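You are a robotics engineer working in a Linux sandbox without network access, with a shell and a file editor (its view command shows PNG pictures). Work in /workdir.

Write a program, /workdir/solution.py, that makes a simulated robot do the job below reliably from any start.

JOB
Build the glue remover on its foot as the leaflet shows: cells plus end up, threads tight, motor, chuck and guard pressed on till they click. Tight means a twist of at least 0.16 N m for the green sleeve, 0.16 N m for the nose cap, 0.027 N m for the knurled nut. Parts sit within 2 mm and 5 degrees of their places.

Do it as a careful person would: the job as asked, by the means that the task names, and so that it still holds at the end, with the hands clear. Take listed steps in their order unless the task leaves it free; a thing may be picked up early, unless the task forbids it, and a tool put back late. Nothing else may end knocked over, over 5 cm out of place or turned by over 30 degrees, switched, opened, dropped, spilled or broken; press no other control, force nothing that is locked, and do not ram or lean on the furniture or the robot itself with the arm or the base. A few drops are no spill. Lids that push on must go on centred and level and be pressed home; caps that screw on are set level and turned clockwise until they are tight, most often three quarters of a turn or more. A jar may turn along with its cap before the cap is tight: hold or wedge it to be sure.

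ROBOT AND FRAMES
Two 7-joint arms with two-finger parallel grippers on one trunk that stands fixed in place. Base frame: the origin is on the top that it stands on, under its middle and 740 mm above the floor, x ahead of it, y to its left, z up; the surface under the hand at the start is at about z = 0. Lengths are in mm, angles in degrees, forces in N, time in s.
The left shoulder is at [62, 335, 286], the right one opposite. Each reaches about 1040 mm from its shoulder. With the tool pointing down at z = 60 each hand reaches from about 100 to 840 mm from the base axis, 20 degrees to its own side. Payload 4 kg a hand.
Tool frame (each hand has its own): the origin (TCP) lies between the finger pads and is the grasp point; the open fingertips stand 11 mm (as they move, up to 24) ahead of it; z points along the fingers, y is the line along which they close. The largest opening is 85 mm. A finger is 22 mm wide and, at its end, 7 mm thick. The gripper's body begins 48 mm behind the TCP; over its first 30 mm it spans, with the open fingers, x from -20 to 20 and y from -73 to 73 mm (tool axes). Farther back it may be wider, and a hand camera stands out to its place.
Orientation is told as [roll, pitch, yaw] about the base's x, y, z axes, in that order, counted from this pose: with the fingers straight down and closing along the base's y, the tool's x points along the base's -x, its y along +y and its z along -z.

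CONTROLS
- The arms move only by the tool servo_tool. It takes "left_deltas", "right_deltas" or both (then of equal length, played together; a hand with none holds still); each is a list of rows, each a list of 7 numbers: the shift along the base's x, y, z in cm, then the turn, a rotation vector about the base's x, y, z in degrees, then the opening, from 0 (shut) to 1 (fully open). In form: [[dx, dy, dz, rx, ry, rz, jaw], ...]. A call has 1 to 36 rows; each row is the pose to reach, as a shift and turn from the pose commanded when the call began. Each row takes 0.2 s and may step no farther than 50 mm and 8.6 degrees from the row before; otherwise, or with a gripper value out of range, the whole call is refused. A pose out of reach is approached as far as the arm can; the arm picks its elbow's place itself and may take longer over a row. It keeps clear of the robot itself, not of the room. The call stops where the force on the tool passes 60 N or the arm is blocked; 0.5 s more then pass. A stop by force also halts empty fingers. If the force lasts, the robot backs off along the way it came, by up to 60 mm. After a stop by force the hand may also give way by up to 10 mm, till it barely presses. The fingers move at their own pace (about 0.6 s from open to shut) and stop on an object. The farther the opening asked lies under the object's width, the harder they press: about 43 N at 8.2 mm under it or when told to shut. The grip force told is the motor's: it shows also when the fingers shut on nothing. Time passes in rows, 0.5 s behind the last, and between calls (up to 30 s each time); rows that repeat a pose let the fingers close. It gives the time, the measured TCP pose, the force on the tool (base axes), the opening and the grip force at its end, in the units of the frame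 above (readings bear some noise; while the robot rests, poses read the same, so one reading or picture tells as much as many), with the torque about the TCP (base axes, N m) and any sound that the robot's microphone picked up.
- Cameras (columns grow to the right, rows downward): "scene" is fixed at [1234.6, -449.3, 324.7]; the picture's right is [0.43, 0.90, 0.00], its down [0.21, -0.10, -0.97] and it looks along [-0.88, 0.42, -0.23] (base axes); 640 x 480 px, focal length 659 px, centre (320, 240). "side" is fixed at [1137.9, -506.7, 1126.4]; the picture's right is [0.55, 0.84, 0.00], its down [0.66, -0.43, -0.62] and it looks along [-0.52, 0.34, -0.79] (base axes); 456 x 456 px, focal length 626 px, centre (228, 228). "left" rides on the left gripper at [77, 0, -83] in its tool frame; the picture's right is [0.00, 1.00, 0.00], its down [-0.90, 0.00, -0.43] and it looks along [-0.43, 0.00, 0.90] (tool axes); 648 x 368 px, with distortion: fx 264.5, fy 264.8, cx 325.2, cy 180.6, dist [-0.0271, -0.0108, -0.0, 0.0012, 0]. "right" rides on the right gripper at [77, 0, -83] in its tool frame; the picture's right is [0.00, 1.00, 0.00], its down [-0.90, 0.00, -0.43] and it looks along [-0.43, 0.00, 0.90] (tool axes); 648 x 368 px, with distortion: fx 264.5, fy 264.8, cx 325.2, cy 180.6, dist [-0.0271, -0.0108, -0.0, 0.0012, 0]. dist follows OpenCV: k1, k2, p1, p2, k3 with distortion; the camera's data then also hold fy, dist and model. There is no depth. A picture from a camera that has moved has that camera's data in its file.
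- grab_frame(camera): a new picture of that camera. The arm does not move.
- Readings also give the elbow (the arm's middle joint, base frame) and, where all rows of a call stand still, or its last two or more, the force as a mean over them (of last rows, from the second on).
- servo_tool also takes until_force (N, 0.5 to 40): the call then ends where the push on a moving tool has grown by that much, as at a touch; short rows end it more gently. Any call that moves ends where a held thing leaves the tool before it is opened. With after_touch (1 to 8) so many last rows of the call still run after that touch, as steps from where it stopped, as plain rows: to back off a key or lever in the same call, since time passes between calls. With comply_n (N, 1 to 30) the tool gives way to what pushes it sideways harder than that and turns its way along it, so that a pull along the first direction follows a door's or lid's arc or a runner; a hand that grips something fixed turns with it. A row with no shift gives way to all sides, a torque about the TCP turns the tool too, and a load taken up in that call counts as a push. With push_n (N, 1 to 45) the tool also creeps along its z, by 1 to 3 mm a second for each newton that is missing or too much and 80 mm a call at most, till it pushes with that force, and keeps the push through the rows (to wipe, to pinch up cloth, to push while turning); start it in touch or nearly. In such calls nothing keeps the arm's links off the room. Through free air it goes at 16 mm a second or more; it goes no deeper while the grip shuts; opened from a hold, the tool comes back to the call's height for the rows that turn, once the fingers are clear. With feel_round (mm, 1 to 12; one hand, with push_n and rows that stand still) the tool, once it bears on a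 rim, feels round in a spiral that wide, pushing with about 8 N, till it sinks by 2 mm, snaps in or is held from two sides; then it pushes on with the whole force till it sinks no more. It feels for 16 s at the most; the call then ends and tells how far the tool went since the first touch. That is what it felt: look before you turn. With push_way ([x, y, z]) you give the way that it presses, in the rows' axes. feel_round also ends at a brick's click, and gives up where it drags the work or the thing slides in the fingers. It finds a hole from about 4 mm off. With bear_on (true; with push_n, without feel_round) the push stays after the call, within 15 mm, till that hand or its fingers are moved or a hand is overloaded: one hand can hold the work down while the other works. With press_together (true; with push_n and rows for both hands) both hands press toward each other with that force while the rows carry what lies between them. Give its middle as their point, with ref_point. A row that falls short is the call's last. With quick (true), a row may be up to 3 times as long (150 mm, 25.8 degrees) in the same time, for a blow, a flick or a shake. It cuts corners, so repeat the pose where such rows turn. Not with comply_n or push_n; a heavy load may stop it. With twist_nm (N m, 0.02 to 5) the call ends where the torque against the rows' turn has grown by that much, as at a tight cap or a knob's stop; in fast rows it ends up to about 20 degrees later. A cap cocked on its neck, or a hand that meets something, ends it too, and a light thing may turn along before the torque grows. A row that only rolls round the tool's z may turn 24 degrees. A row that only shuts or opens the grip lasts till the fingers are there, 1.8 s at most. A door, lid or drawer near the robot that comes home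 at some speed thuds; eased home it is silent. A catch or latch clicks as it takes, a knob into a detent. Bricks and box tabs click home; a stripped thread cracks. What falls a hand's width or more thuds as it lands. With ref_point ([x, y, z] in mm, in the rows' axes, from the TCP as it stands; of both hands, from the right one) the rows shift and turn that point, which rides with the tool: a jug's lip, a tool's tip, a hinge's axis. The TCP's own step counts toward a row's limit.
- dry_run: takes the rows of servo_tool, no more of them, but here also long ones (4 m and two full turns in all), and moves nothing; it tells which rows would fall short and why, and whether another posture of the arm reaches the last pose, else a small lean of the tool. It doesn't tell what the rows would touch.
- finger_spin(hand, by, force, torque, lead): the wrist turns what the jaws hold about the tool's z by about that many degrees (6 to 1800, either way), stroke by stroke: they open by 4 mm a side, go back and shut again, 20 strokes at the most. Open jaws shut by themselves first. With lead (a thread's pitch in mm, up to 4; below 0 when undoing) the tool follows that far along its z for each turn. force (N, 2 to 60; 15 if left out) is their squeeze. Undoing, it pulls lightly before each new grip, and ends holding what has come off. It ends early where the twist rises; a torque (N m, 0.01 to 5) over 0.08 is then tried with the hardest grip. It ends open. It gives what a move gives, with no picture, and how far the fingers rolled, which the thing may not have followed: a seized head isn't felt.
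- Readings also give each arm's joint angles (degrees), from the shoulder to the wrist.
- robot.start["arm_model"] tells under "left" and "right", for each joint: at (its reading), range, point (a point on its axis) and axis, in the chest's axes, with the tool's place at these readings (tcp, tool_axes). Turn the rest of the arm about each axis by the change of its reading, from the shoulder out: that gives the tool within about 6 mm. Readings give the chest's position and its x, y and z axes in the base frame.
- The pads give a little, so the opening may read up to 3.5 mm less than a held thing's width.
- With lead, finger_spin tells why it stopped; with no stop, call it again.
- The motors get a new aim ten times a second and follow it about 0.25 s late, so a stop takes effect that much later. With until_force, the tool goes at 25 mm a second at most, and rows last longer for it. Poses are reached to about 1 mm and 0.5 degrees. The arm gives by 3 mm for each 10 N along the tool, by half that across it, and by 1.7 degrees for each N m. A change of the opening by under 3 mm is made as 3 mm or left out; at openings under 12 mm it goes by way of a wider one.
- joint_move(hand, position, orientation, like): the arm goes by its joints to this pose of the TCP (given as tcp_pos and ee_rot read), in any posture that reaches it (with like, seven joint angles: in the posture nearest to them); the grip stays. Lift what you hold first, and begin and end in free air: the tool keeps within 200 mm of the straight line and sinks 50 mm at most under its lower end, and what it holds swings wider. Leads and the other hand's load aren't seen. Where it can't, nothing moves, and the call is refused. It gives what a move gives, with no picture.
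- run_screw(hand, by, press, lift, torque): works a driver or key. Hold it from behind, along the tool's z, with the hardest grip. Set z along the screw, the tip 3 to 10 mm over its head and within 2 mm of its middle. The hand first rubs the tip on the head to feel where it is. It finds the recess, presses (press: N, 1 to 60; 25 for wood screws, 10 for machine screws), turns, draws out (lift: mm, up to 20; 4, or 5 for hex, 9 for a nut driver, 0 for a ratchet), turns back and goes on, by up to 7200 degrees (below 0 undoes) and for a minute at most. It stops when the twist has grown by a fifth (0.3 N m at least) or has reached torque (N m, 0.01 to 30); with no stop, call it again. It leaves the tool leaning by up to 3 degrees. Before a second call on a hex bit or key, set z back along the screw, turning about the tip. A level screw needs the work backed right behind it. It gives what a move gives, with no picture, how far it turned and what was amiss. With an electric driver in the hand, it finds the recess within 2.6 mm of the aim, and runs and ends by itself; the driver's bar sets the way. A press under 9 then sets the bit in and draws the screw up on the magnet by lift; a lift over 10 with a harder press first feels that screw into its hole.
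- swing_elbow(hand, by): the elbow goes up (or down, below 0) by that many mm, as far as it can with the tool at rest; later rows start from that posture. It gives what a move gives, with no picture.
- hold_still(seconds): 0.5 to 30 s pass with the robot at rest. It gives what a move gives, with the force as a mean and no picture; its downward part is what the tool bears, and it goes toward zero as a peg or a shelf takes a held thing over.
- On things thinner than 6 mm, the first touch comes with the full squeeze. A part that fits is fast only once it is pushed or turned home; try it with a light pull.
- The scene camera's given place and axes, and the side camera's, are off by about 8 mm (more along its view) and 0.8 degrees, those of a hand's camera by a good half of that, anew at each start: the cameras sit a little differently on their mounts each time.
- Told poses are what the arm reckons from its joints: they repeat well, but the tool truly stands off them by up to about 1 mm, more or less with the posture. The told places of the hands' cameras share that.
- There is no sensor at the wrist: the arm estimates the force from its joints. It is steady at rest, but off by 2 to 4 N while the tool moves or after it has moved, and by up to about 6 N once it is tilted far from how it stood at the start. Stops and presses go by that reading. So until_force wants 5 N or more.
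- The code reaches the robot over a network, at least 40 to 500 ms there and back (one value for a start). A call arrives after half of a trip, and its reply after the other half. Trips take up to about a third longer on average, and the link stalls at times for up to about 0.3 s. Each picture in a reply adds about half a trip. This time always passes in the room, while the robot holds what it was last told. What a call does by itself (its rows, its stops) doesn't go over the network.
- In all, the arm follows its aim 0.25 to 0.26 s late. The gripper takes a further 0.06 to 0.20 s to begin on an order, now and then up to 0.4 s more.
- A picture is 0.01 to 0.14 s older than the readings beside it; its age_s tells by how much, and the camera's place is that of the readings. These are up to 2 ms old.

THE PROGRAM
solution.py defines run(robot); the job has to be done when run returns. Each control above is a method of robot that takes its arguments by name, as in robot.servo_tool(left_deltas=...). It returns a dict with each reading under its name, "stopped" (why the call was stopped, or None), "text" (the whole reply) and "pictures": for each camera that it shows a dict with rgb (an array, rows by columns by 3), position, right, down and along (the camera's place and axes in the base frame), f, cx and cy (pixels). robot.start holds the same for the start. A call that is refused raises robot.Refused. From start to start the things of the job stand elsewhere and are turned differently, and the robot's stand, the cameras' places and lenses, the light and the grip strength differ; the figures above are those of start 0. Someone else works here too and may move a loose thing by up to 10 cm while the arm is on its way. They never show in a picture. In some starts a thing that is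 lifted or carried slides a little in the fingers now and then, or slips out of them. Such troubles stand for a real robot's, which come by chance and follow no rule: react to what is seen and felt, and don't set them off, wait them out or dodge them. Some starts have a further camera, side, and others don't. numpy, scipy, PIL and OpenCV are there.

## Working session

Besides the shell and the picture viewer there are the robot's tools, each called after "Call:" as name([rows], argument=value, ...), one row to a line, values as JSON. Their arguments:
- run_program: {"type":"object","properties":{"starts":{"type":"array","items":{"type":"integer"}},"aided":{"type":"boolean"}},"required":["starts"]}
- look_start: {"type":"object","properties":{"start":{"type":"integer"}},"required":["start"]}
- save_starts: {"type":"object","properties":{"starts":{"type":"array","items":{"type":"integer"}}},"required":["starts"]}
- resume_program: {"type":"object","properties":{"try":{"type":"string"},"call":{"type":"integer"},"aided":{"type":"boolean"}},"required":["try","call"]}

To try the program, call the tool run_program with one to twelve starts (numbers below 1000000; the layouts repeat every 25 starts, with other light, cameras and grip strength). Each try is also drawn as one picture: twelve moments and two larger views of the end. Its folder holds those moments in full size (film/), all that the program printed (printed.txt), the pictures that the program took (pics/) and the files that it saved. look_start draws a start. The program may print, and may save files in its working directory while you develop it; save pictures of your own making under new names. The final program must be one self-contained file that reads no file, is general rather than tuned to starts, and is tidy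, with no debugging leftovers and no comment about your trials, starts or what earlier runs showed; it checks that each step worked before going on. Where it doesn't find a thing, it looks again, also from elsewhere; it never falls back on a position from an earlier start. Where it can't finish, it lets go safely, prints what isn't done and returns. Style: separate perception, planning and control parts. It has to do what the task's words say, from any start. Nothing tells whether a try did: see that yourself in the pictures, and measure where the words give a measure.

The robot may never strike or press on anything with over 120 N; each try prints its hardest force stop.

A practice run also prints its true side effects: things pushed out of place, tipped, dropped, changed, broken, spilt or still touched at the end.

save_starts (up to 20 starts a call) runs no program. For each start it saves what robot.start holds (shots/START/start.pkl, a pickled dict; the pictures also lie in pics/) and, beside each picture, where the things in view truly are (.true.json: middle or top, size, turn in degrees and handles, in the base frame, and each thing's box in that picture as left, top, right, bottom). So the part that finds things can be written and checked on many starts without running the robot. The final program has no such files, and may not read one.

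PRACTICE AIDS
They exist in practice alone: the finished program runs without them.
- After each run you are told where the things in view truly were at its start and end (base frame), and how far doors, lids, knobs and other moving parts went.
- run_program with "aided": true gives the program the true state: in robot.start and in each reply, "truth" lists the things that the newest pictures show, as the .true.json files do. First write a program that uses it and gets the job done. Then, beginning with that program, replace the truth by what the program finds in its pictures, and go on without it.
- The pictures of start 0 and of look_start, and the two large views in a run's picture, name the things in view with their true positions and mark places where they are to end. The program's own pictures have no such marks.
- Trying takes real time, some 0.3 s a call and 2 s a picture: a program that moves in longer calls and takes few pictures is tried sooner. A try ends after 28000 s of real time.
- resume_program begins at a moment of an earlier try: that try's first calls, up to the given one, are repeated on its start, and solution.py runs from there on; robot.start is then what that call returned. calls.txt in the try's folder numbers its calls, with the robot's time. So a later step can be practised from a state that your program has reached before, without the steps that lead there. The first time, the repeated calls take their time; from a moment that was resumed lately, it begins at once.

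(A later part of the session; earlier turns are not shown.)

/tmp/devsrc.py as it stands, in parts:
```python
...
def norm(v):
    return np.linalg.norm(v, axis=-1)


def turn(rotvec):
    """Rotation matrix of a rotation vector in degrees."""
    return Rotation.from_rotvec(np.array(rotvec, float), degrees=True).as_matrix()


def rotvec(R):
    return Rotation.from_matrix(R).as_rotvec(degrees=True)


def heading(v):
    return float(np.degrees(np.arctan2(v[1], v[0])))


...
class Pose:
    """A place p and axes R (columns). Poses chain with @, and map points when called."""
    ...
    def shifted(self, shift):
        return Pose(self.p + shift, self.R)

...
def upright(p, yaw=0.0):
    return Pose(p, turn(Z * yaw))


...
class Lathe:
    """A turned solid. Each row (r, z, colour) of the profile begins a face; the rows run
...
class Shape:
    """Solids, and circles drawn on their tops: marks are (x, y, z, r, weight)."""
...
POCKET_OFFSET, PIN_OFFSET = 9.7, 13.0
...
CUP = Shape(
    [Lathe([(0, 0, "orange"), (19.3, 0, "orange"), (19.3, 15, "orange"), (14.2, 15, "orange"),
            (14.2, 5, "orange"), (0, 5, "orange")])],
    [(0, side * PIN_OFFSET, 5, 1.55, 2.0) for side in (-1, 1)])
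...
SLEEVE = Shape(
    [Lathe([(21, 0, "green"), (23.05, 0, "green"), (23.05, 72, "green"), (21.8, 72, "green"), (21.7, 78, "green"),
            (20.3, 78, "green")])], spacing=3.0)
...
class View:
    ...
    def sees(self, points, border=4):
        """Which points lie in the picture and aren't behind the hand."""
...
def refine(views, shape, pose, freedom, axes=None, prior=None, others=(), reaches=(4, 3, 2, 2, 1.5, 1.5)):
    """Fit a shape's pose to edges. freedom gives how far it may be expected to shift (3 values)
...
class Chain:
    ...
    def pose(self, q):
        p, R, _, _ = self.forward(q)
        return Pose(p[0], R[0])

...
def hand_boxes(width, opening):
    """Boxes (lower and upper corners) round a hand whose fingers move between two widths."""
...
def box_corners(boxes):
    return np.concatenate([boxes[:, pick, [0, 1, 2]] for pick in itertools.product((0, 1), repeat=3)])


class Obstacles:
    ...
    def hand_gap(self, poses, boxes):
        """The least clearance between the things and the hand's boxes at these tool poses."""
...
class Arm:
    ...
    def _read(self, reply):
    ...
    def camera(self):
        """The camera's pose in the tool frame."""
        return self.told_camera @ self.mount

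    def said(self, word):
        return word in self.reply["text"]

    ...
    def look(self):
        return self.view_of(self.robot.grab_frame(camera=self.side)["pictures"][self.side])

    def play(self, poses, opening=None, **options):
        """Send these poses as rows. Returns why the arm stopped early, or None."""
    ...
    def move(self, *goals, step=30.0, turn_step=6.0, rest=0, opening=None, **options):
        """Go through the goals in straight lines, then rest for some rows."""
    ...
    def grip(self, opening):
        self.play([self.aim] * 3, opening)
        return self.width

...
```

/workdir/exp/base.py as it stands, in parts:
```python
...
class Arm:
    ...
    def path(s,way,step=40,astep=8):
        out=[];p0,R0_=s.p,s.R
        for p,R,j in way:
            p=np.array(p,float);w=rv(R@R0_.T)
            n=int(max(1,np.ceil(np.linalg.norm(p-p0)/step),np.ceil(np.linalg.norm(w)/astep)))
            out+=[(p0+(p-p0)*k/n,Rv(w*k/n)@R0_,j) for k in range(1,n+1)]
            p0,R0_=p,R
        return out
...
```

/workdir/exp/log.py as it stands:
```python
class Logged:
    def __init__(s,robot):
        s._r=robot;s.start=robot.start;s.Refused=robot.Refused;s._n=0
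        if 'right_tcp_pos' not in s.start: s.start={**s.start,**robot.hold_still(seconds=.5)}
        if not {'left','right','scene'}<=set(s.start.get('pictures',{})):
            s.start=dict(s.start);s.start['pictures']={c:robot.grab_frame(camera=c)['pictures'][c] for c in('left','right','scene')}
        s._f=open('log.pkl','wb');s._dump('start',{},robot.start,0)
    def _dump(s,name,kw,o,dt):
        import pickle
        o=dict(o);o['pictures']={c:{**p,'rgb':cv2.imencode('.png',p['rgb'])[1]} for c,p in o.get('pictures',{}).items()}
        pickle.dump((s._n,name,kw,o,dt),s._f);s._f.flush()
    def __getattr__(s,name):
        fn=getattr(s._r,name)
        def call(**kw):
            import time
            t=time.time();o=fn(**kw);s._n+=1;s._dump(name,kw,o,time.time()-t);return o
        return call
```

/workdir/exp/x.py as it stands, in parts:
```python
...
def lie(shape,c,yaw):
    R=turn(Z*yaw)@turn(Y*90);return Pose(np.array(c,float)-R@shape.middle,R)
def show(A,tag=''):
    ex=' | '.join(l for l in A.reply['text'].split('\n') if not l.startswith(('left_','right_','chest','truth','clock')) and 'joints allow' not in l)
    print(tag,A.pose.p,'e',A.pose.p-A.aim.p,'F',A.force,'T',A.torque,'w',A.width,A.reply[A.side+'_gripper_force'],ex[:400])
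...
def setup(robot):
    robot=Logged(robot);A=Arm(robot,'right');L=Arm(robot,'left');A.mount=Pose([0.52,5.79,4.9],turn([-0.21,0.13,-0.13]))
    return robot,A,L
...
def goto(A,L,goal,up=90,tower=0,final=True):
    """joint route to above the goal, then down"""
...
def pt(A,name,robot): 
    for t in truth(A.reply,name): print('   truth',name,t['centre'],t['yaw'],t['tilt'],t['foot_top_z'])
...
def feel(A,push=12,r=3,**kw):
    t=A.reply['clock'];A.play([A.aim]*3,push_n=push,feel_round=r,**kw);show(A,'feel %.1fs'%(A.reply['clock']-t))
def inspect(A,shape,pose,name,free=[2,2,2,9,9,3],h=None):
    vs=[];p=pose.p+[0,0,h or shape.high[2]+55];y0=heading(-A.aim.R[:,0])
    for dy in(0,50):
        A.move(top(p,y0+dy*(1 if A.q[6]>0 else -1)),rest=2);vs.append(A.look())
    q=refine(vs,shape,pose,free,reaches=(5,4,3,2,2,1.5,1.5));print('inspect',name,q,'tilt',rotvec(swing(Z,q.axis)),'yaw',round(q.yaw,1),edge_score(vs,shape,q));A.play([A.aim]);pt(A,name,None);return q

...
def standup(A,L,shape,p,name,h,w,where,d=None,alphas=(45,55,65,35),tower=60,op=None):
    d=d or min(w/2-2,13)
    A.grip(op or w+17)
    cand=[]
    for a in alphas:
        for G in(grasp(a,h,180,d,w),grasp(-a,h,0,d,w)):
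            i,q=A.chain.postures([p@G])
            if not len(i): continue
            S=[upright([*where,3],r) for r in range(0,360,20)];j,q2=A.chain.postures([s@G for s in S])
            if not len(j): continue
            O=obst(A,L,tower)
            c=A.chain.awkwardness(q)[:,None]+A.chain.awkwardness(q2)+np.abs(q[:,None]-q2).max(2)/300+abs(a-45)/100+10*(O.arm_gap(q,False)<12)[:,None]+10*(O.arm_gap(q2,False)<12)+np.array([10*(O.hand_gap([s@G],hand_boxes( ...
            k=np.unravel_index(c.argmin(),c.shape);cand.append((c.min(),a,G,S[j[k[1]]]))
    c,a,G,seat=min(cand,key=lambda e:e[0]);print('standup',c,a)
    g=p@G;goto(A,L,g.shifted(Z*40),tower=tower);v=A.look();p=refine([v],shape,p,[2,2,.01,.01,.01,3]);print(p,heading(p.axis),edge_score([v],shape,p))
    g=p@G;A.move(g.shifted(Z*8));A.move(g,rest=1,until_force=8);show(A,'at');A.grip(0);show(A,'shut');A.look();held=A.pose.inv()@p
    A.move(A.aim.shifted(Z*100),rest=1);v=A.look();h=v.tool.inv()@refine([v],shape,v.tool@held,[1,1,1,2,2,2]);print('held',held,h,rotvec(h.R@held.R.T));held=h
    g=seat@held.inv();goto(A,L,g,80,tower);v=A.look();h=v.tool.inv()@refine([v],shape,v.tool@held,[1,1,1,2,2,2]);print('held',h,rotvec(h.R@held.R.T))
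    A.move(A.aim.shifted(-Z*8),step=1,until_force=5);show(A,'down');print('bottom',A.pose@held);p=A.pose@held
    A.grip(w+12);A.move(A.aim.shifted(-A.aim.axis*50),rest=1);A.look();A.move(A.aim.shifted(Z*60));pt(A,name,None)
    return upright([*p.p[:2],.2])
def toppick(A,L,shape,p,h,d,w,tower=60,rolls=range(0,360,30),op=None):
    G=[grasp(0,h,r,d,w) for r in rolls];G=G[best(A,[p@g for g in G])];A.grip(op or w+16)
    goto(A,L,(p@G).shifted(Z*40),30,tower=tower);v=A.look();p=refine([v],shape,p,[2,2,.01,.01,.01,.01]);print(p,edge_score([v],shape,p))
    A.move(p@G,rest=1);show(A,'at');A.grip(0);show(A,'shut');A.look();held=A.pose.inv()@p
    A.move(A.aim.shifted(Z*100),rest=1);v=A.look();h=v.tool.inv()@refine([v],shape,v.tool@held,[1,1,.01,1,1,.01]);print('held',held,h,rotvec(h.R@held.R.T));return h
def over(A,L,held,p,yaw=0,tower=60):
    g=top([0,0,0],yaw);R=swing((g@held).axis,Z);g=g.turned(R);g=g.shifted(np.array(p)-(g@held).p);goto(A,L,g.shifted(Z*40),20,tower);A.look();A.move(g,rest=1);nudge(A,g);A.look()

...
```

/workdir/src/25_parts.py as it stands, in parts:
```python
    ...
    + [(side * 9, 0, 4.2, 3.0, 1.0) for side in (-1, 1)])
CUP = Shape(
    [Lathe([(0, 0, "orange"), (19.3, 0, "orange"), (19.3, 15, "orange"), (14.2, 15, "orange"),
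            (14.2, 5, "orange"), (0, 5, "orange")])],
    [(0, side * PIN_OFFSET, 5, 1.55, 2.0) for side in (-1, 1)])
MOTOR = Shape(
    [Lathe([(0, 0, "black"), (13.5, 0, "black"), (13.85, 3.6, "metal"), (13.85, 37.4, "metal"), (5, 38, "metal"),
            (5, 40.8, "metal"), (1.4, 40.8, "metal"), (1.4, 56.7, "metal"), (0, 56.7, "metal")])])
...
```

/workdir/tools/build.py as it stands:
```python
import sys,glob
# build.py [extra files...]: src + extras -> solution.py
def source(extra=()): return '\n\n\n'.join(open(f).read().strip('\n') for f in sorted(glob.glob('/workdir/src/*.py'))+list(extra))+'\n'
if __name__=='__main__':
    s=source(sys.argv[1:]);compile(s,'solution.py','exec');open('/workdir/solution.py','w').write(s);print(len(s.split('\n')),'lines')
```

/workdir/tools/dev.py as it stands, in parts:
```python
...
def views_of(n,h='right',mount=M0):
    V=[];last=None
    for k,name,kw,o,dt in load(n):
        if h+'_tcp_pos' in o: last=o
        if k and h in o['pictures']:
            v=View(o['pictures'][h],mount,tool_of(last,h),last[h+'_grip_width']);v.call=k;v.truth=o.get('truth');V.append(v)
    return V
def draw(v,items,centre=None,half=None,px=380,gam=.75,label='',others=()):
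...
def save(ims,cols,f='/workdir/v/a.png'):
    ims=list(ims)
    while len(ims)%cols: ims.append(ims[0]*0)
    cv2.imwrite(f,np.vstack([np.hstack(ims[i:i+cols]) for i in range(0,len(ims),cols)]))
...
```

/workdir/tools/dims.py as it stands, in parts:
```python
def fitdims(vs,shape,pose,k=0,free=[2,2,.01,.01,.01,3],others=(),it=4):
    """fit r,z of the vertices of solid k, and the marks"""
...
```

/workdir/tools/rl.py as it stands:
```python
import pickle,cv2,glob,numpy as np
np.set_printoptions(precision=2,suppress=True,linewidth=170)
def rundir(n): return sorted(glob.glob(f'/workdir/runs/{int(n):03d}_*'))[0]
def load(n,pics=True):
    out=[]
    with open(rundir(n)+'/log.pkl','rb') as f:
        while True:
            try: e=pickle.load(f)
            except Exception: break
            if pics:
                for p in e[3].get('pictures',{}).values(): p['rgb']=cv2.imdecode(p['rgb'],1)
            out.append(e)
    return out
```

View /workdir/v/a.png

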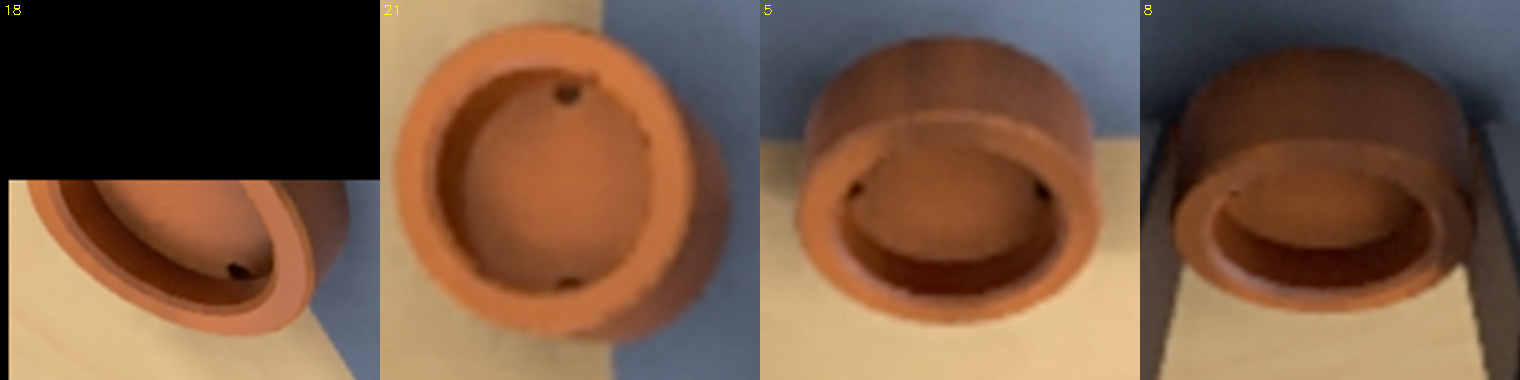

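```bash
cd /workdir; cat > /tmp/t.py <<'E'
exec(open('/workdir/tools/dev.py').read());exec(open('/workdir/tools/dims.py').read())
b=upright([151.2,-142.2,0.2],-91);vs=[]
for n in(7,11):
  for v in views_of(n):
    if v.sees(b(CUP.middle)[None])[0] and norm(v.camera.p-b.p)<200 and (n==7 or v.call<9): vs.append(v)
S=Shape([Lathe([(0, 0, "orange"), (19.3, 0, "orange"), (19.3, 15, "orange"), (15.1,15,"orange"),(14.2, 14, "orange"),(14.2, 7, "orange"), (0, 7, "orange")])],[(0, side * PIN_OFFSET, 7, 1.6, 2.0) for side in (-1, 1)])
S2,p=fitdims(vs,S,b);print(p,p.yaw)
for s in(CUP,S,S2):
    print([ (refine([v],s,p,[2,2,.01,.01,.01,3])) for v in vs])
ims=[draw(v,[(S,p)]) for v in vs]
V=views_of(12)[:2];c=Pose([397,-35.5,60.5],turn([0,-7,0]));c=refine(V,S,c,[2,2,1,3,3,3]);print(c,rotvec(c.R));fitdims(V,S,c,free=[1,1,.5,2,2,2])
ims+=[draw(v,[(S,c)]) for v in V]
V=views_of(11)[-2:];c=Pose([398.5,-35.5,60.5],turn([0,-6,0]));c=refine(V,S,c,[2,2,1,3,3,3]);print(c,rotvec(c.R));fitdims(V,S,c,free=[1,1,.5,2,2,2])
ims+=[draw(v,[(S,c)]) for v in V]
save(ims,4)
E
python3 /tmp/t.py
```

```text
   [(0.0, 0.0), (19.31, 0.1), (19.36, 14.75), (14.95, 15.58), (14.09, 14.34), (14.24, 7.38), (0.0, 7.0)] [(0.64, -12.81, 7.34, 1.54), (-0.17, 12.87, 7.26, 1.6)]
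(151.1, -142.5, 0.2) -93.70166531745707
[(150.9, -142.3, 0.2), (151.4, -142.3, 0.2), (151.0, -141.7, 0.2), (150.4, -141.9, 0.2)]
[(150.9, -142.4, 0.2), (151.5, -142.4, 0.2), (150.9, -142.1, 0.2), (150.4, -142.1, 0.2)]
[(151.1, -142.6, 0.2), (151.4, -142.4, 0.2), (151.0, -141.9, 0.2), (150.4, -142.0, 0.2)]
(396.4, -36.9, 60.1) [-1.22 -6.43 -2.22]
   [(0.0, -0.0), (19.46, -0.13), (19.38, 14.83), (14.84, 15.08), (14.57, 13.99), (14.51, 7.12), (0.0, 7.0)] [(0.0, -12.79, 6.95, 1.47), (0.2, 12.97, 7.08, 1.57)]
(398.0, -35.8, 60.4) [-0.46 -5.52  1.03]
   [(-0.0, -0.0), (19.38, -0.22), (19.38, 14.86), (14.32, 14.47), (14.38, 14.22), (14.48, 7.15), (0.0, 7.0)] [(-0.29, -13.14, 7.16, 1.61), (-0.09, 12.84, 7.15, 1.56)]
```

View /workdir/v/a.png

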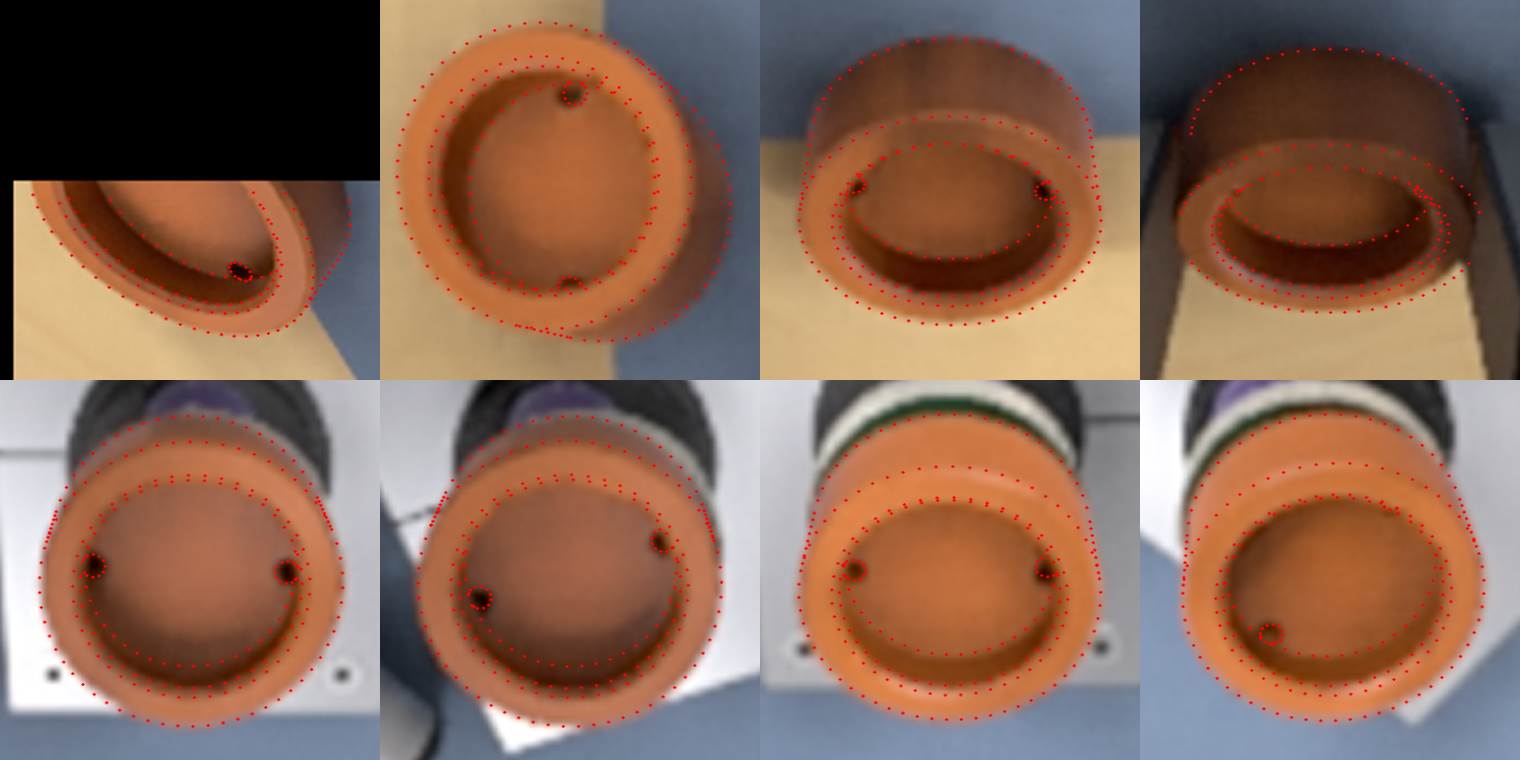

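```bash
cd /workdir; python3 - <<'E'
s=open('src/25_parts.py').read()
a=s.index('CUP = ');b=s.index('MOTOR = ')
s=s[:a]+'''CUP = Shape(
    [Lathe([(0, 4, "orange"), (16.2, 4, "orange"), (16.2, 0, "orange"), (19.4, 0, "orange"), (19.4, 14.9, "orange"),
            (14.9, 15, "orange"), (14.35, 14.2, "orange"), (14.35, 7.1, "orange"), (0, 7.1, "orange")])],
    [(0, side * PIN_OFFSET, 7.1, 1.6, 2.5) for side in (-1, 1)])
'''+s[b:]
open('src/25_parts.py','w').write(s)
s=open('exp/x.py').read()
s=s.replace("np.array([10*(O.hand_gap([s@G],hand_boxes(w,w+17))<3) for s in S])[j]","np.array([10*(O.hand_gap([s@G],hand_boxes(w,w+17))<3 or (s@G)(box_corners(hand_boxes(w,w+17)))[:,2].min()<5) for s in S])[j]+10*(O.hand_gap([p@G],hand_boxes(w,op or w+17))<.5 or (p@G)(box_corners(hand_boxes(w,w+17)))[:,2].min()<.5)")
s=s.replace("d=d or min(w/2-2,13)","d=d or min(w/2-5,9)")
open('exp/x.py','w').write(s)
E
sed -n 130,138p runs/011_start0/calls.txt
cat > exp/e8.py <<'E'
def run(robot):
    robot,A,L=setup(robot);A.opening=0;show(A,'start')
    feel(A,10,2,push_way=[0,0,-1]);A.look();A.grip(48);A.move(A.aim.shifted(Z*30))
    cup=inspect(A,CUP,upright([399.2,-35.6,58.6],0),'motor cup',[1,1,1,3,3,3])
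    p=standup(A,L,MOTOR,lie(MOTOR,[423.3,-105.4,14],-158),'silver motor',24,27.7,[480,-220],op=38)
    held=toppick(A,L,MOTOR,p,30,8,27.7)
    over(A,L,held,[*cup.p[:2],77])
    A.move(A.aim.shifted(-Z*20),step=1,until_force=5);show(A,'down');print('bottom',A.pose@held);A.look()
    for f in(10,16,22,28):
        A.play([A.aim]*8,push_n=f);show(A,'push %d'%f);print('bottom',A.pose@held);pt(A,'silver motor',robot)
        if A.said('click'): break
    A.look();A.grip(40);A.move(A.aim.shifted(Z*40));inspect(A,MOTOR,upright([*cup.p[:2],66]),'silver motor',[1,1,1,3,3,.01])
    robot.grab_frame(camera='scene')
E
python3 tools/build.py exp/log.py exp/x.py exp/e8.py
```

```text
130 196.5 s servo_tool
131 197.8 s servo_tool
132 199.0 s servo_tool
133 199.2 s grab_frame
134 201.9 s servo_tool
135 202.0 s grab_frame
136 203.6 s servo_tool
137 204.4 s servo_tool
138 206.2 s servo_tool
937 lines
```

Call:
resume_program(try="011_start0", call=134, aided=true)

```text
start 0: the program ran to its end; ended at 321 s after 71 calls; force stops 0; side effects: none; picture: runs/015_start0/film.png
truly, at the start (base frame, mm): purple cell middle [349.0, 24.0, 18.0], turned -151.0 degrees; purple cell middle [306.0, -209.0, 18.0], turned 15.0 degrees; contact bridge middle [88.0, 158.0, 8.0], turned 36.0 degrees; round board middle [549.0, -14.0, 27.0], turned -11.0 degrees; motor cup middle [152.0, -142.0, 8.0], turned -91.0 degrees; steel rod middle [706.0, -43.0, 28.0], turned -11.0 degrees; silver motor middle [424.0, -105.0, 14.0], turned -158.0 degrees; green sleeve middle [218.0, -68.0, 23.0], turned -100.0 degrees; nose cap middle [317.0, 134.0, 10.0], turned -33.0 degrees; brass chuck middle [749.0, -109.0, 6.0], turned 58.0 degrees; knurled nut middle [332.0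, 71.0, 6.0], turned 109.0 degrees; rod guard middle [446.0, 48.0, 10.0], turned -21.0 degrees; leaflet middle [426.0, 291.0, 133.0], turned 2.0 degrees; parts block middle [623.0, -28.0, 13.0], turned -11.0 degrees
truly, at the end (base frame, mm): purple cell middle [390.0, -35.0, 36.0], turned -167.0 degrees; purple cell middle [409.0, -35.0, 36.0], turned 13.0 degrees; contact bridge middle [400.0, -34.0, 57.0], turned 180.0 degrees; round board middle [400.0, -34.0, 59.0], turned 0.0 degrees; motor cup middle [400.0, -34.0, 66.0], turned 179.0 degrees; steel rod middle [706.0, -44.0, 28.0], turned -11.0 degrees; silver motor middle [400.0, -34.0, 95.0], turned -31.0 degrees; green sleeve middle [218.0, -68.0, 23.0], turned -100.0 degrees; nose cap middle [317.0, 134.0, 10.0], turned -33.0 degrees; brass chuck middle [749.0, -109.0, 6.0], turned 58.0 degrees; knurled nut middle [332.0, 71.0, 6.0], turned 109.0 degrees; rod guard middle [446.0, 48.0, 10.0], turned -21.0 degrees; parts block middle [623.0, -28.0, 13.0], turned -11.0 degrees; leaflet middle [426.0, 291.0, 133.0], turned 2.0 degrees
-34.6, 58.3) tilt [-0.19 -0.54  0.  ] yaw 0.3 0.7293731151432563
   truth motor cup [399.0, -34.0, 66.0] 179.0 0 [59.0, 74.0]
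standup 12.398263636615756 65
(450.5, -95.0, 14.0) -158.8033026339597 0.617230526906316
at [ 422.  -105.8   27.4] e [-0.3   0.17  0.02] F [ 0.3 -1.1 -0.1] T [ 0.37 -0.02  0.12] w 37.8 0.0 
shut [ 422.1 -105.9   27.6] e [-0.2   0.07  0.22] F [ 0.4 -0.8  0.4] T [ 0.33 -0.03  0.13] w 27.7 42.6 
held (-21.9, -0.1, 25.1) (-23.2, -0.1, 25.8) [ 0.47 -0.02  1.02]
held (-24.5, 0.2, 26.9) [-0.36 -0.65 -0.79]
down [ 486.  -231.7   31.1] e [0. 0. 0.] F [ 2.7 -1.5  0. ] T [-0.02  0.06  0.27] w 27.7 42.3 stopped in row 7 (right hand): the force on the tool changed by as much as was asked; the commanded pose now lies on the row's line, as far along as the tool got
bottom (479.4, -219.6, -0.7)
   truth silver motor [480.0, -220.0, 29.0] -60.0 0 [0.0, 57.0]
best 11 [ 14.53  38.08  -0.02 108.27   0.02  33.65 135.44] 0.21084280816366205
(478.6, -220.1, 0.2) 0.5003990764568662
at [ 478.5 -220.    46.1] e [-0.12  0.06  0.29] F [ 0.  -2.  -0.1] T [ 0.27  0.2  -0.09] w 44.1 0.1 
shut [ 478.5 -220.    46.3] e [-0.12  0.06  0.49] F [-0.2 -1.7  0.6] T [ 0.19  0.24 -0.08] w 27.7 42.5 
held (-0.1, -0.1, 46.1) (-0.8, 0.5, 46.1) [-0.27 -0.09 -0.  ]
   nudged 3 [ 0.39 -0.54  0.5 ]
down [398.3 -34.5 113.3] e [0. 0. 0.] F [ 0.  -1.9  1.3] T [ 0.45  0.04 -0.2 ] w 27.3 42.6 stopped in row 13 (right hand): the force on the tool changed by as much as was asked; the commanded pose now lies on the row's line, as far along as the tool got
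bottom (398.9, -34.3, 67.2)
push 10 [398.7 -34.5 113.1] e [0. 0. 0.] F [-0.7 -2.2  8.9] T [ 0.52  0.02 -0.21] w 27.3 42.3 
bottom (399.5, -34.0, 67.0)
   truth silver motor [399.0, -35.0, 95.0] -30.0 0 [67.0, 124.0]
push 16 [398.9 -33.7 112.7] e [0. 0. 0.] F [-0.6 -2.6 15.7] T [ 0.44  0.01 -0.2 ] w 27.3 42.8 
bottom (399.8, -33.2, 66.6)
   truth silver motor [400.0, -34.0, 95.0] -30.0 0 [67.0, 124.0]
push 22 [399.9 -33.3 112.4] e [0. 0. 0.] F [-1.1 -3.3 21.2] T [ 0.41  0.04 -0.2 ] w 27.3 43.1 
bottom (400.9, -32.8, 66.3)
   truth silver motor [401.0, -33.0, 95.0] -30.0 0 [66.0, 124.0]
push 28 [401.1 -33.3 110.5] e [0. 0. 0.] F [-0.1 -3.7 26.5] T [ 0.12  0.23 -0.08] w 27.3 43.1 heard: snap
bottom (402.4, -32.8, 64.4)
   truth silver motor [402.0, -33.0, 94.0] -30.0 2 [65.0, 123.0]
inspect silver motor (400.3, -34.4, 66.0) tilt [ 0.12 -0.86  0.  ] yaw -0.0 0.5878950566546413
   truth silver motor [400.0, -34.0, 95.0] -31.0 0 [66.0, 123.0]
```

```bash
cd /workdir; head -4 runs/015_start0/printed.txt | cut -c1-330; python3 - <<'E'
import sys;sys.path.insert(0,'tools')
from rl import *
L=load(15,False)
for k,n,kw,o,dt in L:
    if 'snap' in o.get('text','') : print({a:b for a,b in o.items() if a not in('pictures','truth','text')})
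E
cat > /tmp/t.py <<'E'
exec(open('/workdir/tools/dev.py').read())
V=views_of(15);print([v.call for v in V])
ims=[draw(v,[],[399.5,-35.5,70] if k<3 else v.tool([3,0,25]) if k<len(V)-2 else [400,-35,95],45,px=300,label=str(v.call)) for k,v in enumerate(V)]
save(ims[:3]+ims[4:6]+ims[-5:],5)
E
python3 /tmp/t.py; tail -1 runs/015_start0/calls.txt
```

```text
start [403.6 -35.1  86.4] e [0. 0. 0.] F [ 1.  -1.8  0.3] T [ 0.37  0.   -0.23] w 38.6 42.3 stopped in row 10 (right hand): the force on the tool changed by as much as was asked; the commanded pose now lies on the row's line, as far along as the tool got
feel 17.9s [404.7 -33.6  83.9] e [0. 0. 0.] F [ 0.5 -3.   9.7] T [ 0.21  0.05 -0.06] w 38.6 42.4 the right tool went since the first touch: [0.6, 1.3, -2.5]
inspect motor cup (398.9, -34.6, 58.3) tilt [-0.19 -0.54  0.  ] yaw 0.3 0.7293731151432563
   truth motor cup [399.0, -34.0, 66.0] 179.0 0 [59.0, 74.0]
{'stopped': None, 'clock': 311.2, 'left_tcp_pos': [380.0, 259.8, 480.1], 'left_ee_rot': [0.0, 0.0, 0.0], 'left_wrist_force': [0.4, -1.1, -1.1], 'left_mean force': [0.27, -1.0, -1.06], 'left_wrist_torque': [0.05, 0.03, -0.19], 'left_grip_width': 85.0, 'left_gripper_force': 0.1, 'left_joint angles': [6.1, 3.6, -6.7, 71.0, 0.4, 105.4, 167.3], 'left_elbow': [85.9, 333.0, 706.0], 'right_tcp_pos': [401.1, -33.3, 110.5], 'right_ee_rot': [0.1, -0.6, -0.1], 'right_wrist_force': [-0.1, -3.7, 26.5], 'right_mean force': [-0.23, -3.76, 25.57], 'right_wrist_torque': [0.12, 0.23, -0.08], 'right_grip_width': 27.3, 'right_gripper_force': 43.1, 'right_joint angles': [39.2, 32.6, -2.7, 102.1, 2.4, 44.9, 136.7], 'right_elbow': [239.0, -190.8, 640.9], "right joints allow a turn about the tool's z of": [360.0, -90.0], 'chest position': [-0.1, 0.2, 285.8], 'chest axes': [[1.0, 0.0, 0.0004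], [0.0, 1.0, 0.0], [-0.0004, 0.0, 1.0]], 'heard': 'snap'}
[2, 6, 8, 14, 18, 20, 27, 31, 37, 40, 42, 45, 51, 53, 58, 62, 64]
203 320.6 s grab_frame
```

View /workdir/v/a.png

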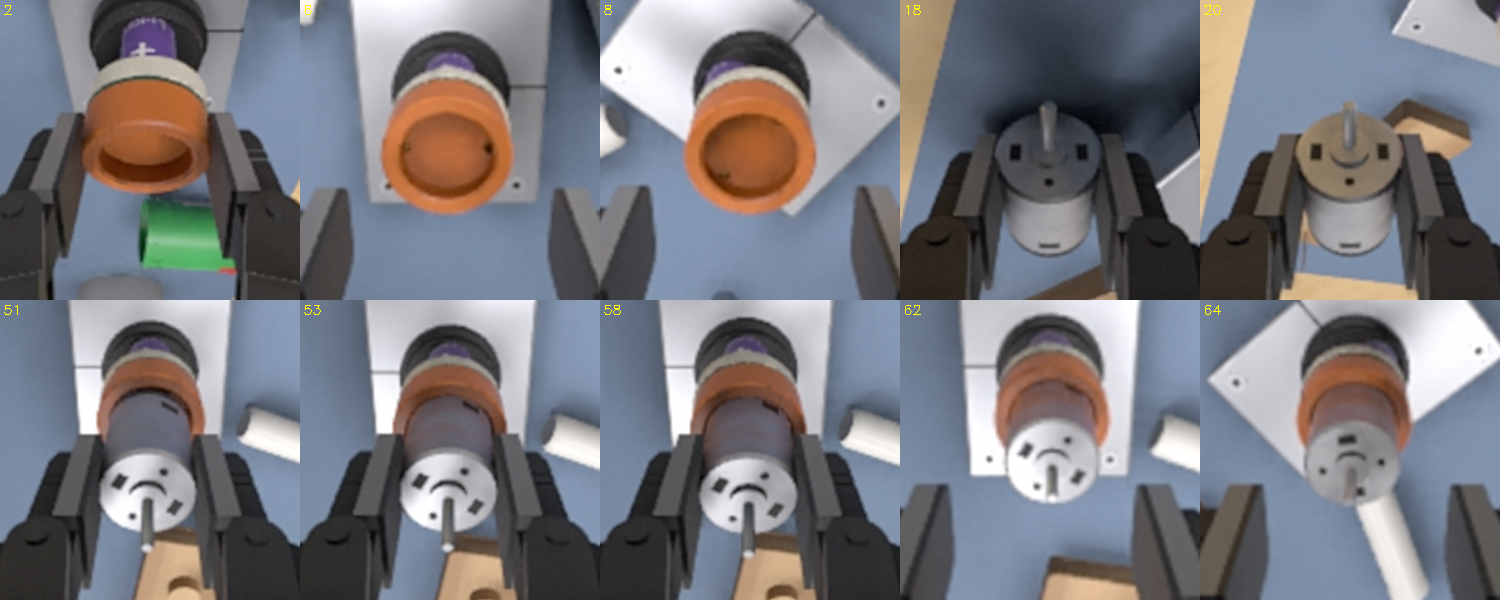

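```bash
cd /workdir
cat >> exp/x.py <<'E'
def spin(A,tag='',**kw):
    t=A.reply['clock'];A._read(A.robot.finger_spin(hand=A.side,**kw));A.aim=A.pose;A.opening=A.width;show(A,'spin %s %.1fs yaw %.1f'%(kw,A.reply['clock']-t,heading(-A.pose.R[:,0])))
E
cat > exp/e10.py <<'E'
def run(robot):
    robot,A,L=setup(robot);A.move(A.aim.shifted(Z*60))
    p=standup(A,L,SLEEVE,lie(SLEEVE,[217.3,-68.4,23.2],-100),'green sleeve',45,46,[480,-220],d=6,tower=95,alphas=(45,55,35,25,65))
    held=toppick(A,L,SLEEVE,p,62,8,46,tower=95)
    over(A,L,held,[399.8,-34.9,128],-60,tower=95)
    A.move(A.aim.shifted(-Z*48),step=8,rest=1,until_force=6);show(A,'down');A.look()
    A.move(A.aim.shifted(-Z*62),step=2,until_force=5);show(A,'down');print('bottom',A.pose@held);A.look();pt(A,'green sleeve',robot)
    robot.grab_frame(camera='scene')
E
python3 tools/build.py exp/log.py exp/x.py exp/e10.py
```

```text
934 lines
```

Call:
resume_program(try="015_start0", call=201, aided=true)

```text
start 0: the program crashed; ended at 323 s after 5 calls; force stops 0; side effects: none; picture: runs/016_start0/film.png
truly, at the start (base frame, mm): purple cell middle [349.0, 24.0, 18.0], turned -151.0 degrees; purple cell middle [306.0, -209.0, 18.0], turned 15.0 degrees; contact bridge middle [88.0, 158.0, 8.0], turned 36.0 degrees; round board middle [549.0, -14.0, 27.0], turned -11.0 degrees; motor cup middle [152.0, -142.0, 8.0], turned -91.0 degrees; steel rod middle [706.0, -43.0, 28.0], turned -11.0 degrees; silver motor middle [424.0, -105.0, 14.0], turned -158.0 degrees; green sleeve middle [218.0, -68.0, 23.0], turned -100.0 degrees; nose cap middle [317.0, 134.0, 10.0], turned -33.0 degrees; brass chuck middle [749.0, -109.0, 6.0], turned 58.0 degrees; knurled nut middle [332.0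, 71.0, 6.0], turned 109.0 degrees; rod guard middle [446.0, 48.0, 10.0], turned -21.0 degrees; leaflet middle [426.0, 291.0, 133.0], turned 2.0 degrees; parts block middle [623.0, -28.0, 13.0], turned -11.0 degrees
truly, at the end (base frame, mm): purple cell middle [391.0, -35.0, 36.0], turned -167.0 degrees; purple cell middle [410.0, -35.0, 36.0], turned 13.0 degrees; contact bridge middle [400.0, -34.0, 57.0], turned 180.0 degrees; round board middle [400.0, -34.0, 59.0], turned 0.0 degrees; motor cup middle [400.0, -34.0, 66.0], turned 179.0 degrees; steel rod middle [706.0, -44.0, 28.0], turned -11.0 degrees; silver motor middle [400.0, -34.0, 95.0], turned -32.0 degrees; green sleeve middle [218.0, -68.0, 23.0], turned -100.0 degrees; nose cap middle [317.0, 134.0, 10.0], turned -33.0 degrees; brass chuck middle [749.0, -109.0, 6.0], turned 58.0 degrees; knurled nut middle [332.0, 71.0, 6.0], turned 109.0 degrees; rod guard middle [446.0, 48.0, 10.0], turned -21.0 degrees; parts block middle [623.0, -28.0, 13.0], turned -11.0 degrees; leaflet middle [426.0, 291.0, 133.0], turned 2.0 degrees
Traceback (most recent call last):
  File "solution.py", line 928, in run
    p=standup(A,L,SLEEVE,lie(SLEEVE,[217.3,-68.4,23.2],-100),'green sleeve',45,46,[480,-220],d=6,tower=95,alphas=(45,55,35,25,65))
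  File "solution.py", line 890, in standup
    c,a,G,seat=min(cand,key=lambda e:e[0]);print('standup',c,a)
               ~~~^^^^^^^^^^^^^^^^^^^^^^^^
ValueError: min() iterable argument is empty
```

```bash
cd /workdir; sed -i "s/'green sleeve',45,46,\[480,-220\],d=6,tower=95,alphas=(45,55,35,25,65)/'green sleeve',50,46,[520,-200],d=8,tower=95,alphas=(75,82,90)/" exp/e10.py; python3 tools/build.py exp/log.py exp/x.py exp/e10.py
```

```text
934 lines
```

Call:
resume_program(try="015_start0", call=201, aided=true)

```text
start 0: the program ran to its end; ended at 391 s after 45 calls; force stops 0; side effects: gs motor is still touched; picture: runs/017_start0/film.png
truly, at the start (base frame, mm): purple cell middle [349.0, 24.0, 18.0], turned -151.0 degrees; purple cell middle [306.0, -209.0, 18.0], turned 15.0 degrees; contact bridge middle [88.0, 158.0, 8.0], turned 36.0 degrees; round board middle [549.0, -14.0, 27.0], turned -11.0 degrees; motor cup middle [152.0, -142.0, 8.0], turned -91.0 degrees; steel rod middle [706.0, -43.0, 28.0], turned -11.0 degrees; silver motor middle [424.0, -105.0, 14.0], turned -158.0 degrees; green sleeve middle [218.0, -68.0, 23.0], turned -100.0 degrees; nose cap middle [317.0, 134.0, 10.0], turned -33.0 degrees; brass chuck middle [749.0, -109.0, 6.0], turned 58.0 degrees; knurled nut middle [332.0, 71.0, 6.0], turned 109.0 degrees; rod guard middle [446.0, 48.0, 10.0], turned -21.0 degrees; leaflet middle [426.0, 291.0, 133.0], turned 2.0 degrees; parts block middle [623.0, -28.0, 13.0], turned -11.0 degrees
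truly, at the end (base frame, mm): purple cell middle [391.0, -35.0, 36.0], turned -167.0 degrees; purple cell middle [410.0, -35.0, 36.0], turned 13.0 degrees; contact bridge middle [400.0, -34.0, 57.0], turned 180.0 degrees; motor cup middle [400.0, -34.0, 66.0], turned 179.0 degrees; steel rod middle [706.0, -44.0, 28.0], turned -11.0 degrees; silver motor middle [400.0, -34.0, 95.0], turned -32.0 degrees; green sleeve middle [524.0, -211.0, 39.0], turned 82.0 degrees; nose cap middle [317.0, 134.0, 10.0], turned -33.0 degrees; brass chuck middle [749.0, -109.0, 6.0], turned 58.0 degrees; knurled nut middle [332.0, 71.0, 6.0], turned 109.0 degrees; rod guard middle [446.0, 48.0, 10.0], turned -21.0 degrees; parts block middle [623.0, -28.0, 13.0], turned -11.0 degrees; leaflet middle [426.0, 291.0, 133.0], turned 2.0 degrees
standup 3.242736317335577 82
(224.2, -30.0, 23.2) -100.38019244124908 0.8158844301481892
at [214.6 -80.6  36.6] e [-0.27  0.44  0.13] F [-0.4 -1.   1.3] T [0.15 0.13 0.02] w 63.2 0.2 
shut [214.8 -80.6  36.8] e [-0.07  0.44  0.33] F [-0.4 -1.2  1.7] T [ 0.2   0.1  -0.01] w 46.0 43.0 
held (-49.1, -0.0, 20.6) (-49.0, -0.1, 19.9) [ 0.03 -0.01  0.07]
held (-49.3, -0.1, 20.1) [ 0.02 -0.15  0.06]
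down [ 517.9 -187.3   52. ] e [0. 0. 0.] F [-1.6 -0.7  1.4] T [ 0.08 -0.05  0.08] w 46.0 42.9 stopped in row 6 (right hand): the force on the tool changed by as much as was asked; the commanded pose now lies on the row's line, as far along as the tool got
bottom (520.3, -200.1, 0.8)
   truth green sleeve [520.0, -201.0, 39.0] 99.0 0 [0.0, 78.0]
best 3 [  15.57   38.69   -0.     98.11    0.     43.21 -105.58] 0.2127586480693594
(520.1, -200.1, 0.2) 0.005003927892802592
at [ 521.4 -200.3   78.4] e [ 1.26 -0.23  2.8 ] F [ 0.2 -1.8  6.7] T [ 0.31 -0.02  0.15] w 62.4 6.1 
shut [ 521.6 -199.7   80. ] e [1.46 0.37 4.4 ] F [-0.1 -1.7 10.6] T [0.29 0.28 0.01] w 60.5 24.2 
held (0.6, 1.3, 79.8) (-1.6, 0.2, 79.8) [ 0.34 -1.51  0.  ]
   nudged 0 [-0.16 -0.12  0.2 ]
down [398.9 -35.7 160. ] e [-0.34 -0.18  0.2 ] F [-0.6 -0.8 -0.2] T [ 0.22 -0.17 -0.07] w 0.0 32.7 
down [399.3 -35.2 146.7] e [0. 0. 0.] F [-0.7 -1.7  1.6] T [ 0.33 -0.04  0.03] w 0.0 32.2 stopped in row 9 (right hand): the force on the tool changed by as much as was asked; the commanded pose now lies on the row's line, as far along as the tool got
bottom (399.6, -34.8, 66.9)
   truth green sleeve [524.0, -211.0, 39.0] 82.0 0 [0.0, 78.0]
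```

```bash
cd /workdir; cat > /tmp/t.py <<'E'
exec(open('/workdir/tools/dev.py').read())
V=views_of(17);print([(v.call,v.tool) for v in V])
ims=[cv2.resize(v.rgb[...,::-1].astype(np.uint8),None,fx=.75,fy=.75) for v in V[:9]]
save(ims,3)
E
python3 /tmp/t.py; tail -45 runs/017_start0/calls.txt | head -32 | tr '\n' ';'
```

```text
[(5, (214.4, -80.8, 76.3)), (9, (214.8, -80.6, 36.8)), (11, (214.6, -81.0, 136.7)), (17, (517.9, -187.6, 53.6)), (21, (508.4, -138.9, 58.7)), (27, (520.2, -199.9, 115.5)), (30, (521.6, -199.7, 80.0)), (32, (519.8, -200.0, 115.2)), (35, (399.0, -36.0, 247.7)), (37, (399.4, -35.4, 207.6)), (39, (398.9, -35.7, 160.0)), (41, (399.3, -35.2, 146.7))]
202 319.3 s grab_frame;203 319.5 s grab_frame;204 319.7 s grab_frame;205 321.0 s servo_tool;206 322.6 s servo_tool;207 325.8 s joint_move;208 327.4 s servo_tool;209 327.6 s grab_frame;210 328.8 s servo_tool;211 329.9 s servo_tool;212 331.6 s servo_tool;213 331.7 s grab_frame;214 333.4 s servo_tool;215 333.6 s grab_frame;216 340.8 s joint_move;217 342.7 s joint_move;218 347.7 s joint_move;219 352.8 s joint_move;220 354.2 s servo_tool;221 354.4 s grab_frame;222 356.3 s servo_tool;223 357.7 s servo_tool;224 359.0 s servo_tool;225 359.1 s grab_frame;226 360.3 s servo_tool;227 361.7 s servo_tool;228 363.8 s joint_move;229 365.9 s joint_move;230 367.1 s servo_tool;231 367.3 s grab_frame;232 369.3 s servo_tool;233 370.5 s servo_tool;
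```

View /workdir/v/a.png

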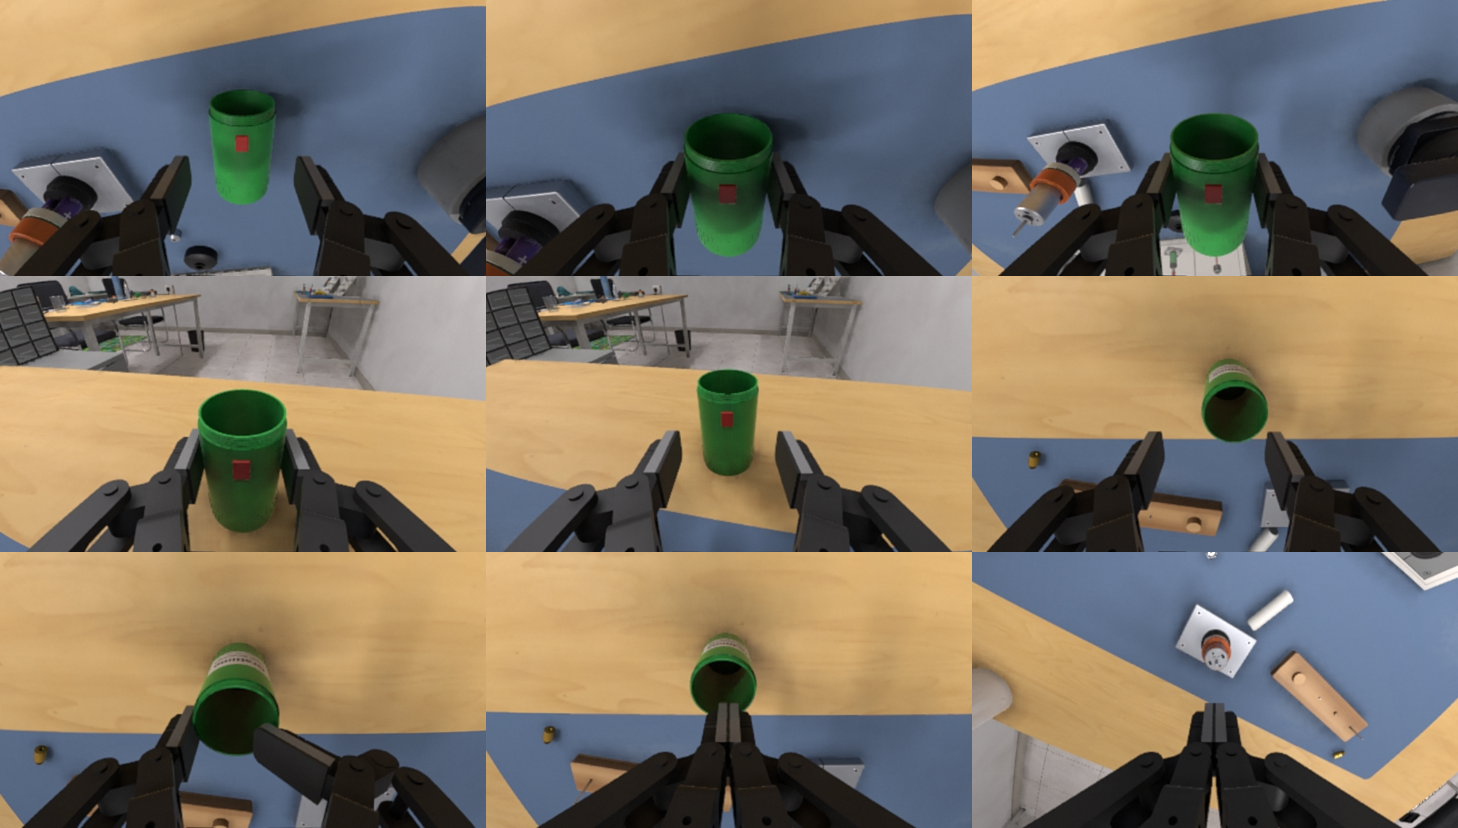

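```bash
cd /workdir; python3 - <<'E'
s=open('exp/x.py').read()
s=s.replace("goto(A,L,(p@G).shifted(Z*40),30,tower=tower);v=A.look();p=refine(","goto(A,L,(p@G).shifted(Z*40),30,tower=tower);v=A.look();A.play([A.aim]);t=min(A.reply['truth'],key=lambda t:norm(np.array(t['centre'])-p(shape.middle)));p.p[:2]=np.array(t['centre'][:2])-[.7,.3];p=refine(")
open('exp/x.py','w').write(s)
E
cat > exp/e10.py <<'E'
def run(robot):
    robot,A,L=setup(robot);p=upright([524,-211,.2])
    held=toppick(A,L,SLEEVE,p,68,4,46,tower=95)
    over(A,L,held,[399.8,-34.9,128],-60,tower=95)
    A.move(A.aim.shifted(-Z*48),step=8,rest=1,until_force=6);show(A,'down');A.look()
    A.move(A.aim.shifted(-Z*62),step=2,until_force=5);show(A,'down');print('bottom',A.pose@held);A.look();A.play([A.aim]);pt(A,'green sleeve',robot)
    robot.grab_frame(camera='scene')
E
python3 tools/build.py exp/log.py exp/x.py exp/e10.py
```

```text
933 lines
```

Call:
resume_program(try="017_start0", call=230, aided=true)

```text
start 0: the program ran to its end; ended at 402 s after 28 calls; force stops 0; side effects: gs sleeve is still touched; picture: runs/018_start0/film.png
truly, at the start (base frame, mm): purple cell middle [349.0, 24.0, 18.0], turned -151.0 degrees; purple cell middle [306.0, -209.0, 18.0], turned 15.0 degrees; contact bridge middle [88.0, 158.0, 8.0], turned 36.0 degrees; round board middle [549.0, -14.0, 27.0], turned -11.0 degrees; motor cup middle [152.0, -142.0, 8.0], turned -91.0 degrees; steel rod middle [706.0, -43.0, 28.0], turned -11.0 degrees; silver motor middle [424.0, -105.0, 14.0], turned -158.0 degrees; green sleeve middle [218.0, -68.0, 23.0], turned -100.0 degrees; nose cap middle [317.0, 134.0, 10.0], turned -33.0 degrees; brass chuck middle [749.0, -109.0, 6.0], turned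 58.0 degrees; knurled nut middle [332.0, 71.0, 6.0], turned 109.0 degrees; rod guard middle [446.0, 48.0, 10.0], turned -21.0 degrees; leaflet middle [426.0, 291.0, 133.0], turned 2.0 degrees; parts block middle [623.0, -28.0, 13.0], turned -11.0 degrees
truly, at the end (base frame, mm): purple cell middle [390.0, -35.0, 36.0], turned -167.0 degrees; purple cell middle [410.0, -35.0, 36.0], turned 13.0 degrees; contact bridge middle [400.0, -35.0, 57.0], turned 180.0 degrees; motor cup middle [400.0, -35.0, 66.0], turned 180.0 degrees; steel rod middle [706.0, -44.0, 28.0], turned -11.0 degrees; silver motor middle [400.0, -35.0, 95.0], turned -31.0 degrees; green sleeve middle [400.0, -36.0, 109.0], turned -63.0 degrees; nose cap middle [317.0, 134.0, 10.0], turned -33.0 degrees; brass chuck middle [749.0, -109.0, 6.0], turned 58.0 degrees; knurled nut middle [332.0, 71.0, 6.0], turned 109.0 degrees; rod guard middle [446.0, 48.0, 10.0], turned -21.0 degrees; parts block middle [623.0, -28.0, 13.0], turned -11.0 degrees; leaflet middle [426.0, 291.0, 133.0], turned 2.0 degrees
best 3 [  14.19   37.77   -0.     97.5     0.     44.73 -104.2 ] 0.019514205445416436
(505.9, -210.5, 0.2) 0.7096576939929329
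at [ 506.2 -210.7   85.9] e [ 0.27 -0.19  0.3 ] F [ 0.4 -1.4  0.2] T [ 0.26 -0.13 -0.02] w 62.0 0.1 
shut [ 506.3 -210.7   86. ] e [ 0.37 -0.19  0.4 ] F [ 0.3 -1.4  0.3] T [ 0.29 -0.14 -0.04] w 46.4 43.1 
held (-0.2, 0.2, 85.8) (-0.9, -0.1, 85.8) [ 0.16 -0.4  -0.  ]
   nudged 3 [0.36 0.35 0.1 ]
down [399.1 -35.1 165.3] e [ 0.1  -0.2  -0.35] F [ 1.1 -1.5 -0.3] T [0.14 0.29 0.04] w 46.4 42.2 
down [399.5 -34.4 155.9] e [0. 0. 0.] F [ 0.8 -0.6 -0.1] T [ 0.19  0.24 -0.16] w 46.4 42.7 stopped in row 7 (right hand): the force on the tool changed by as much as was asked; the commanded pose now lies on the row's line, as far along as the tool got
bottom (400.1, -34.7, 70.1)
   truth green sleeve [400.0, -36.0, 109.0] -63.0 1 [70.0, 148.0]
```

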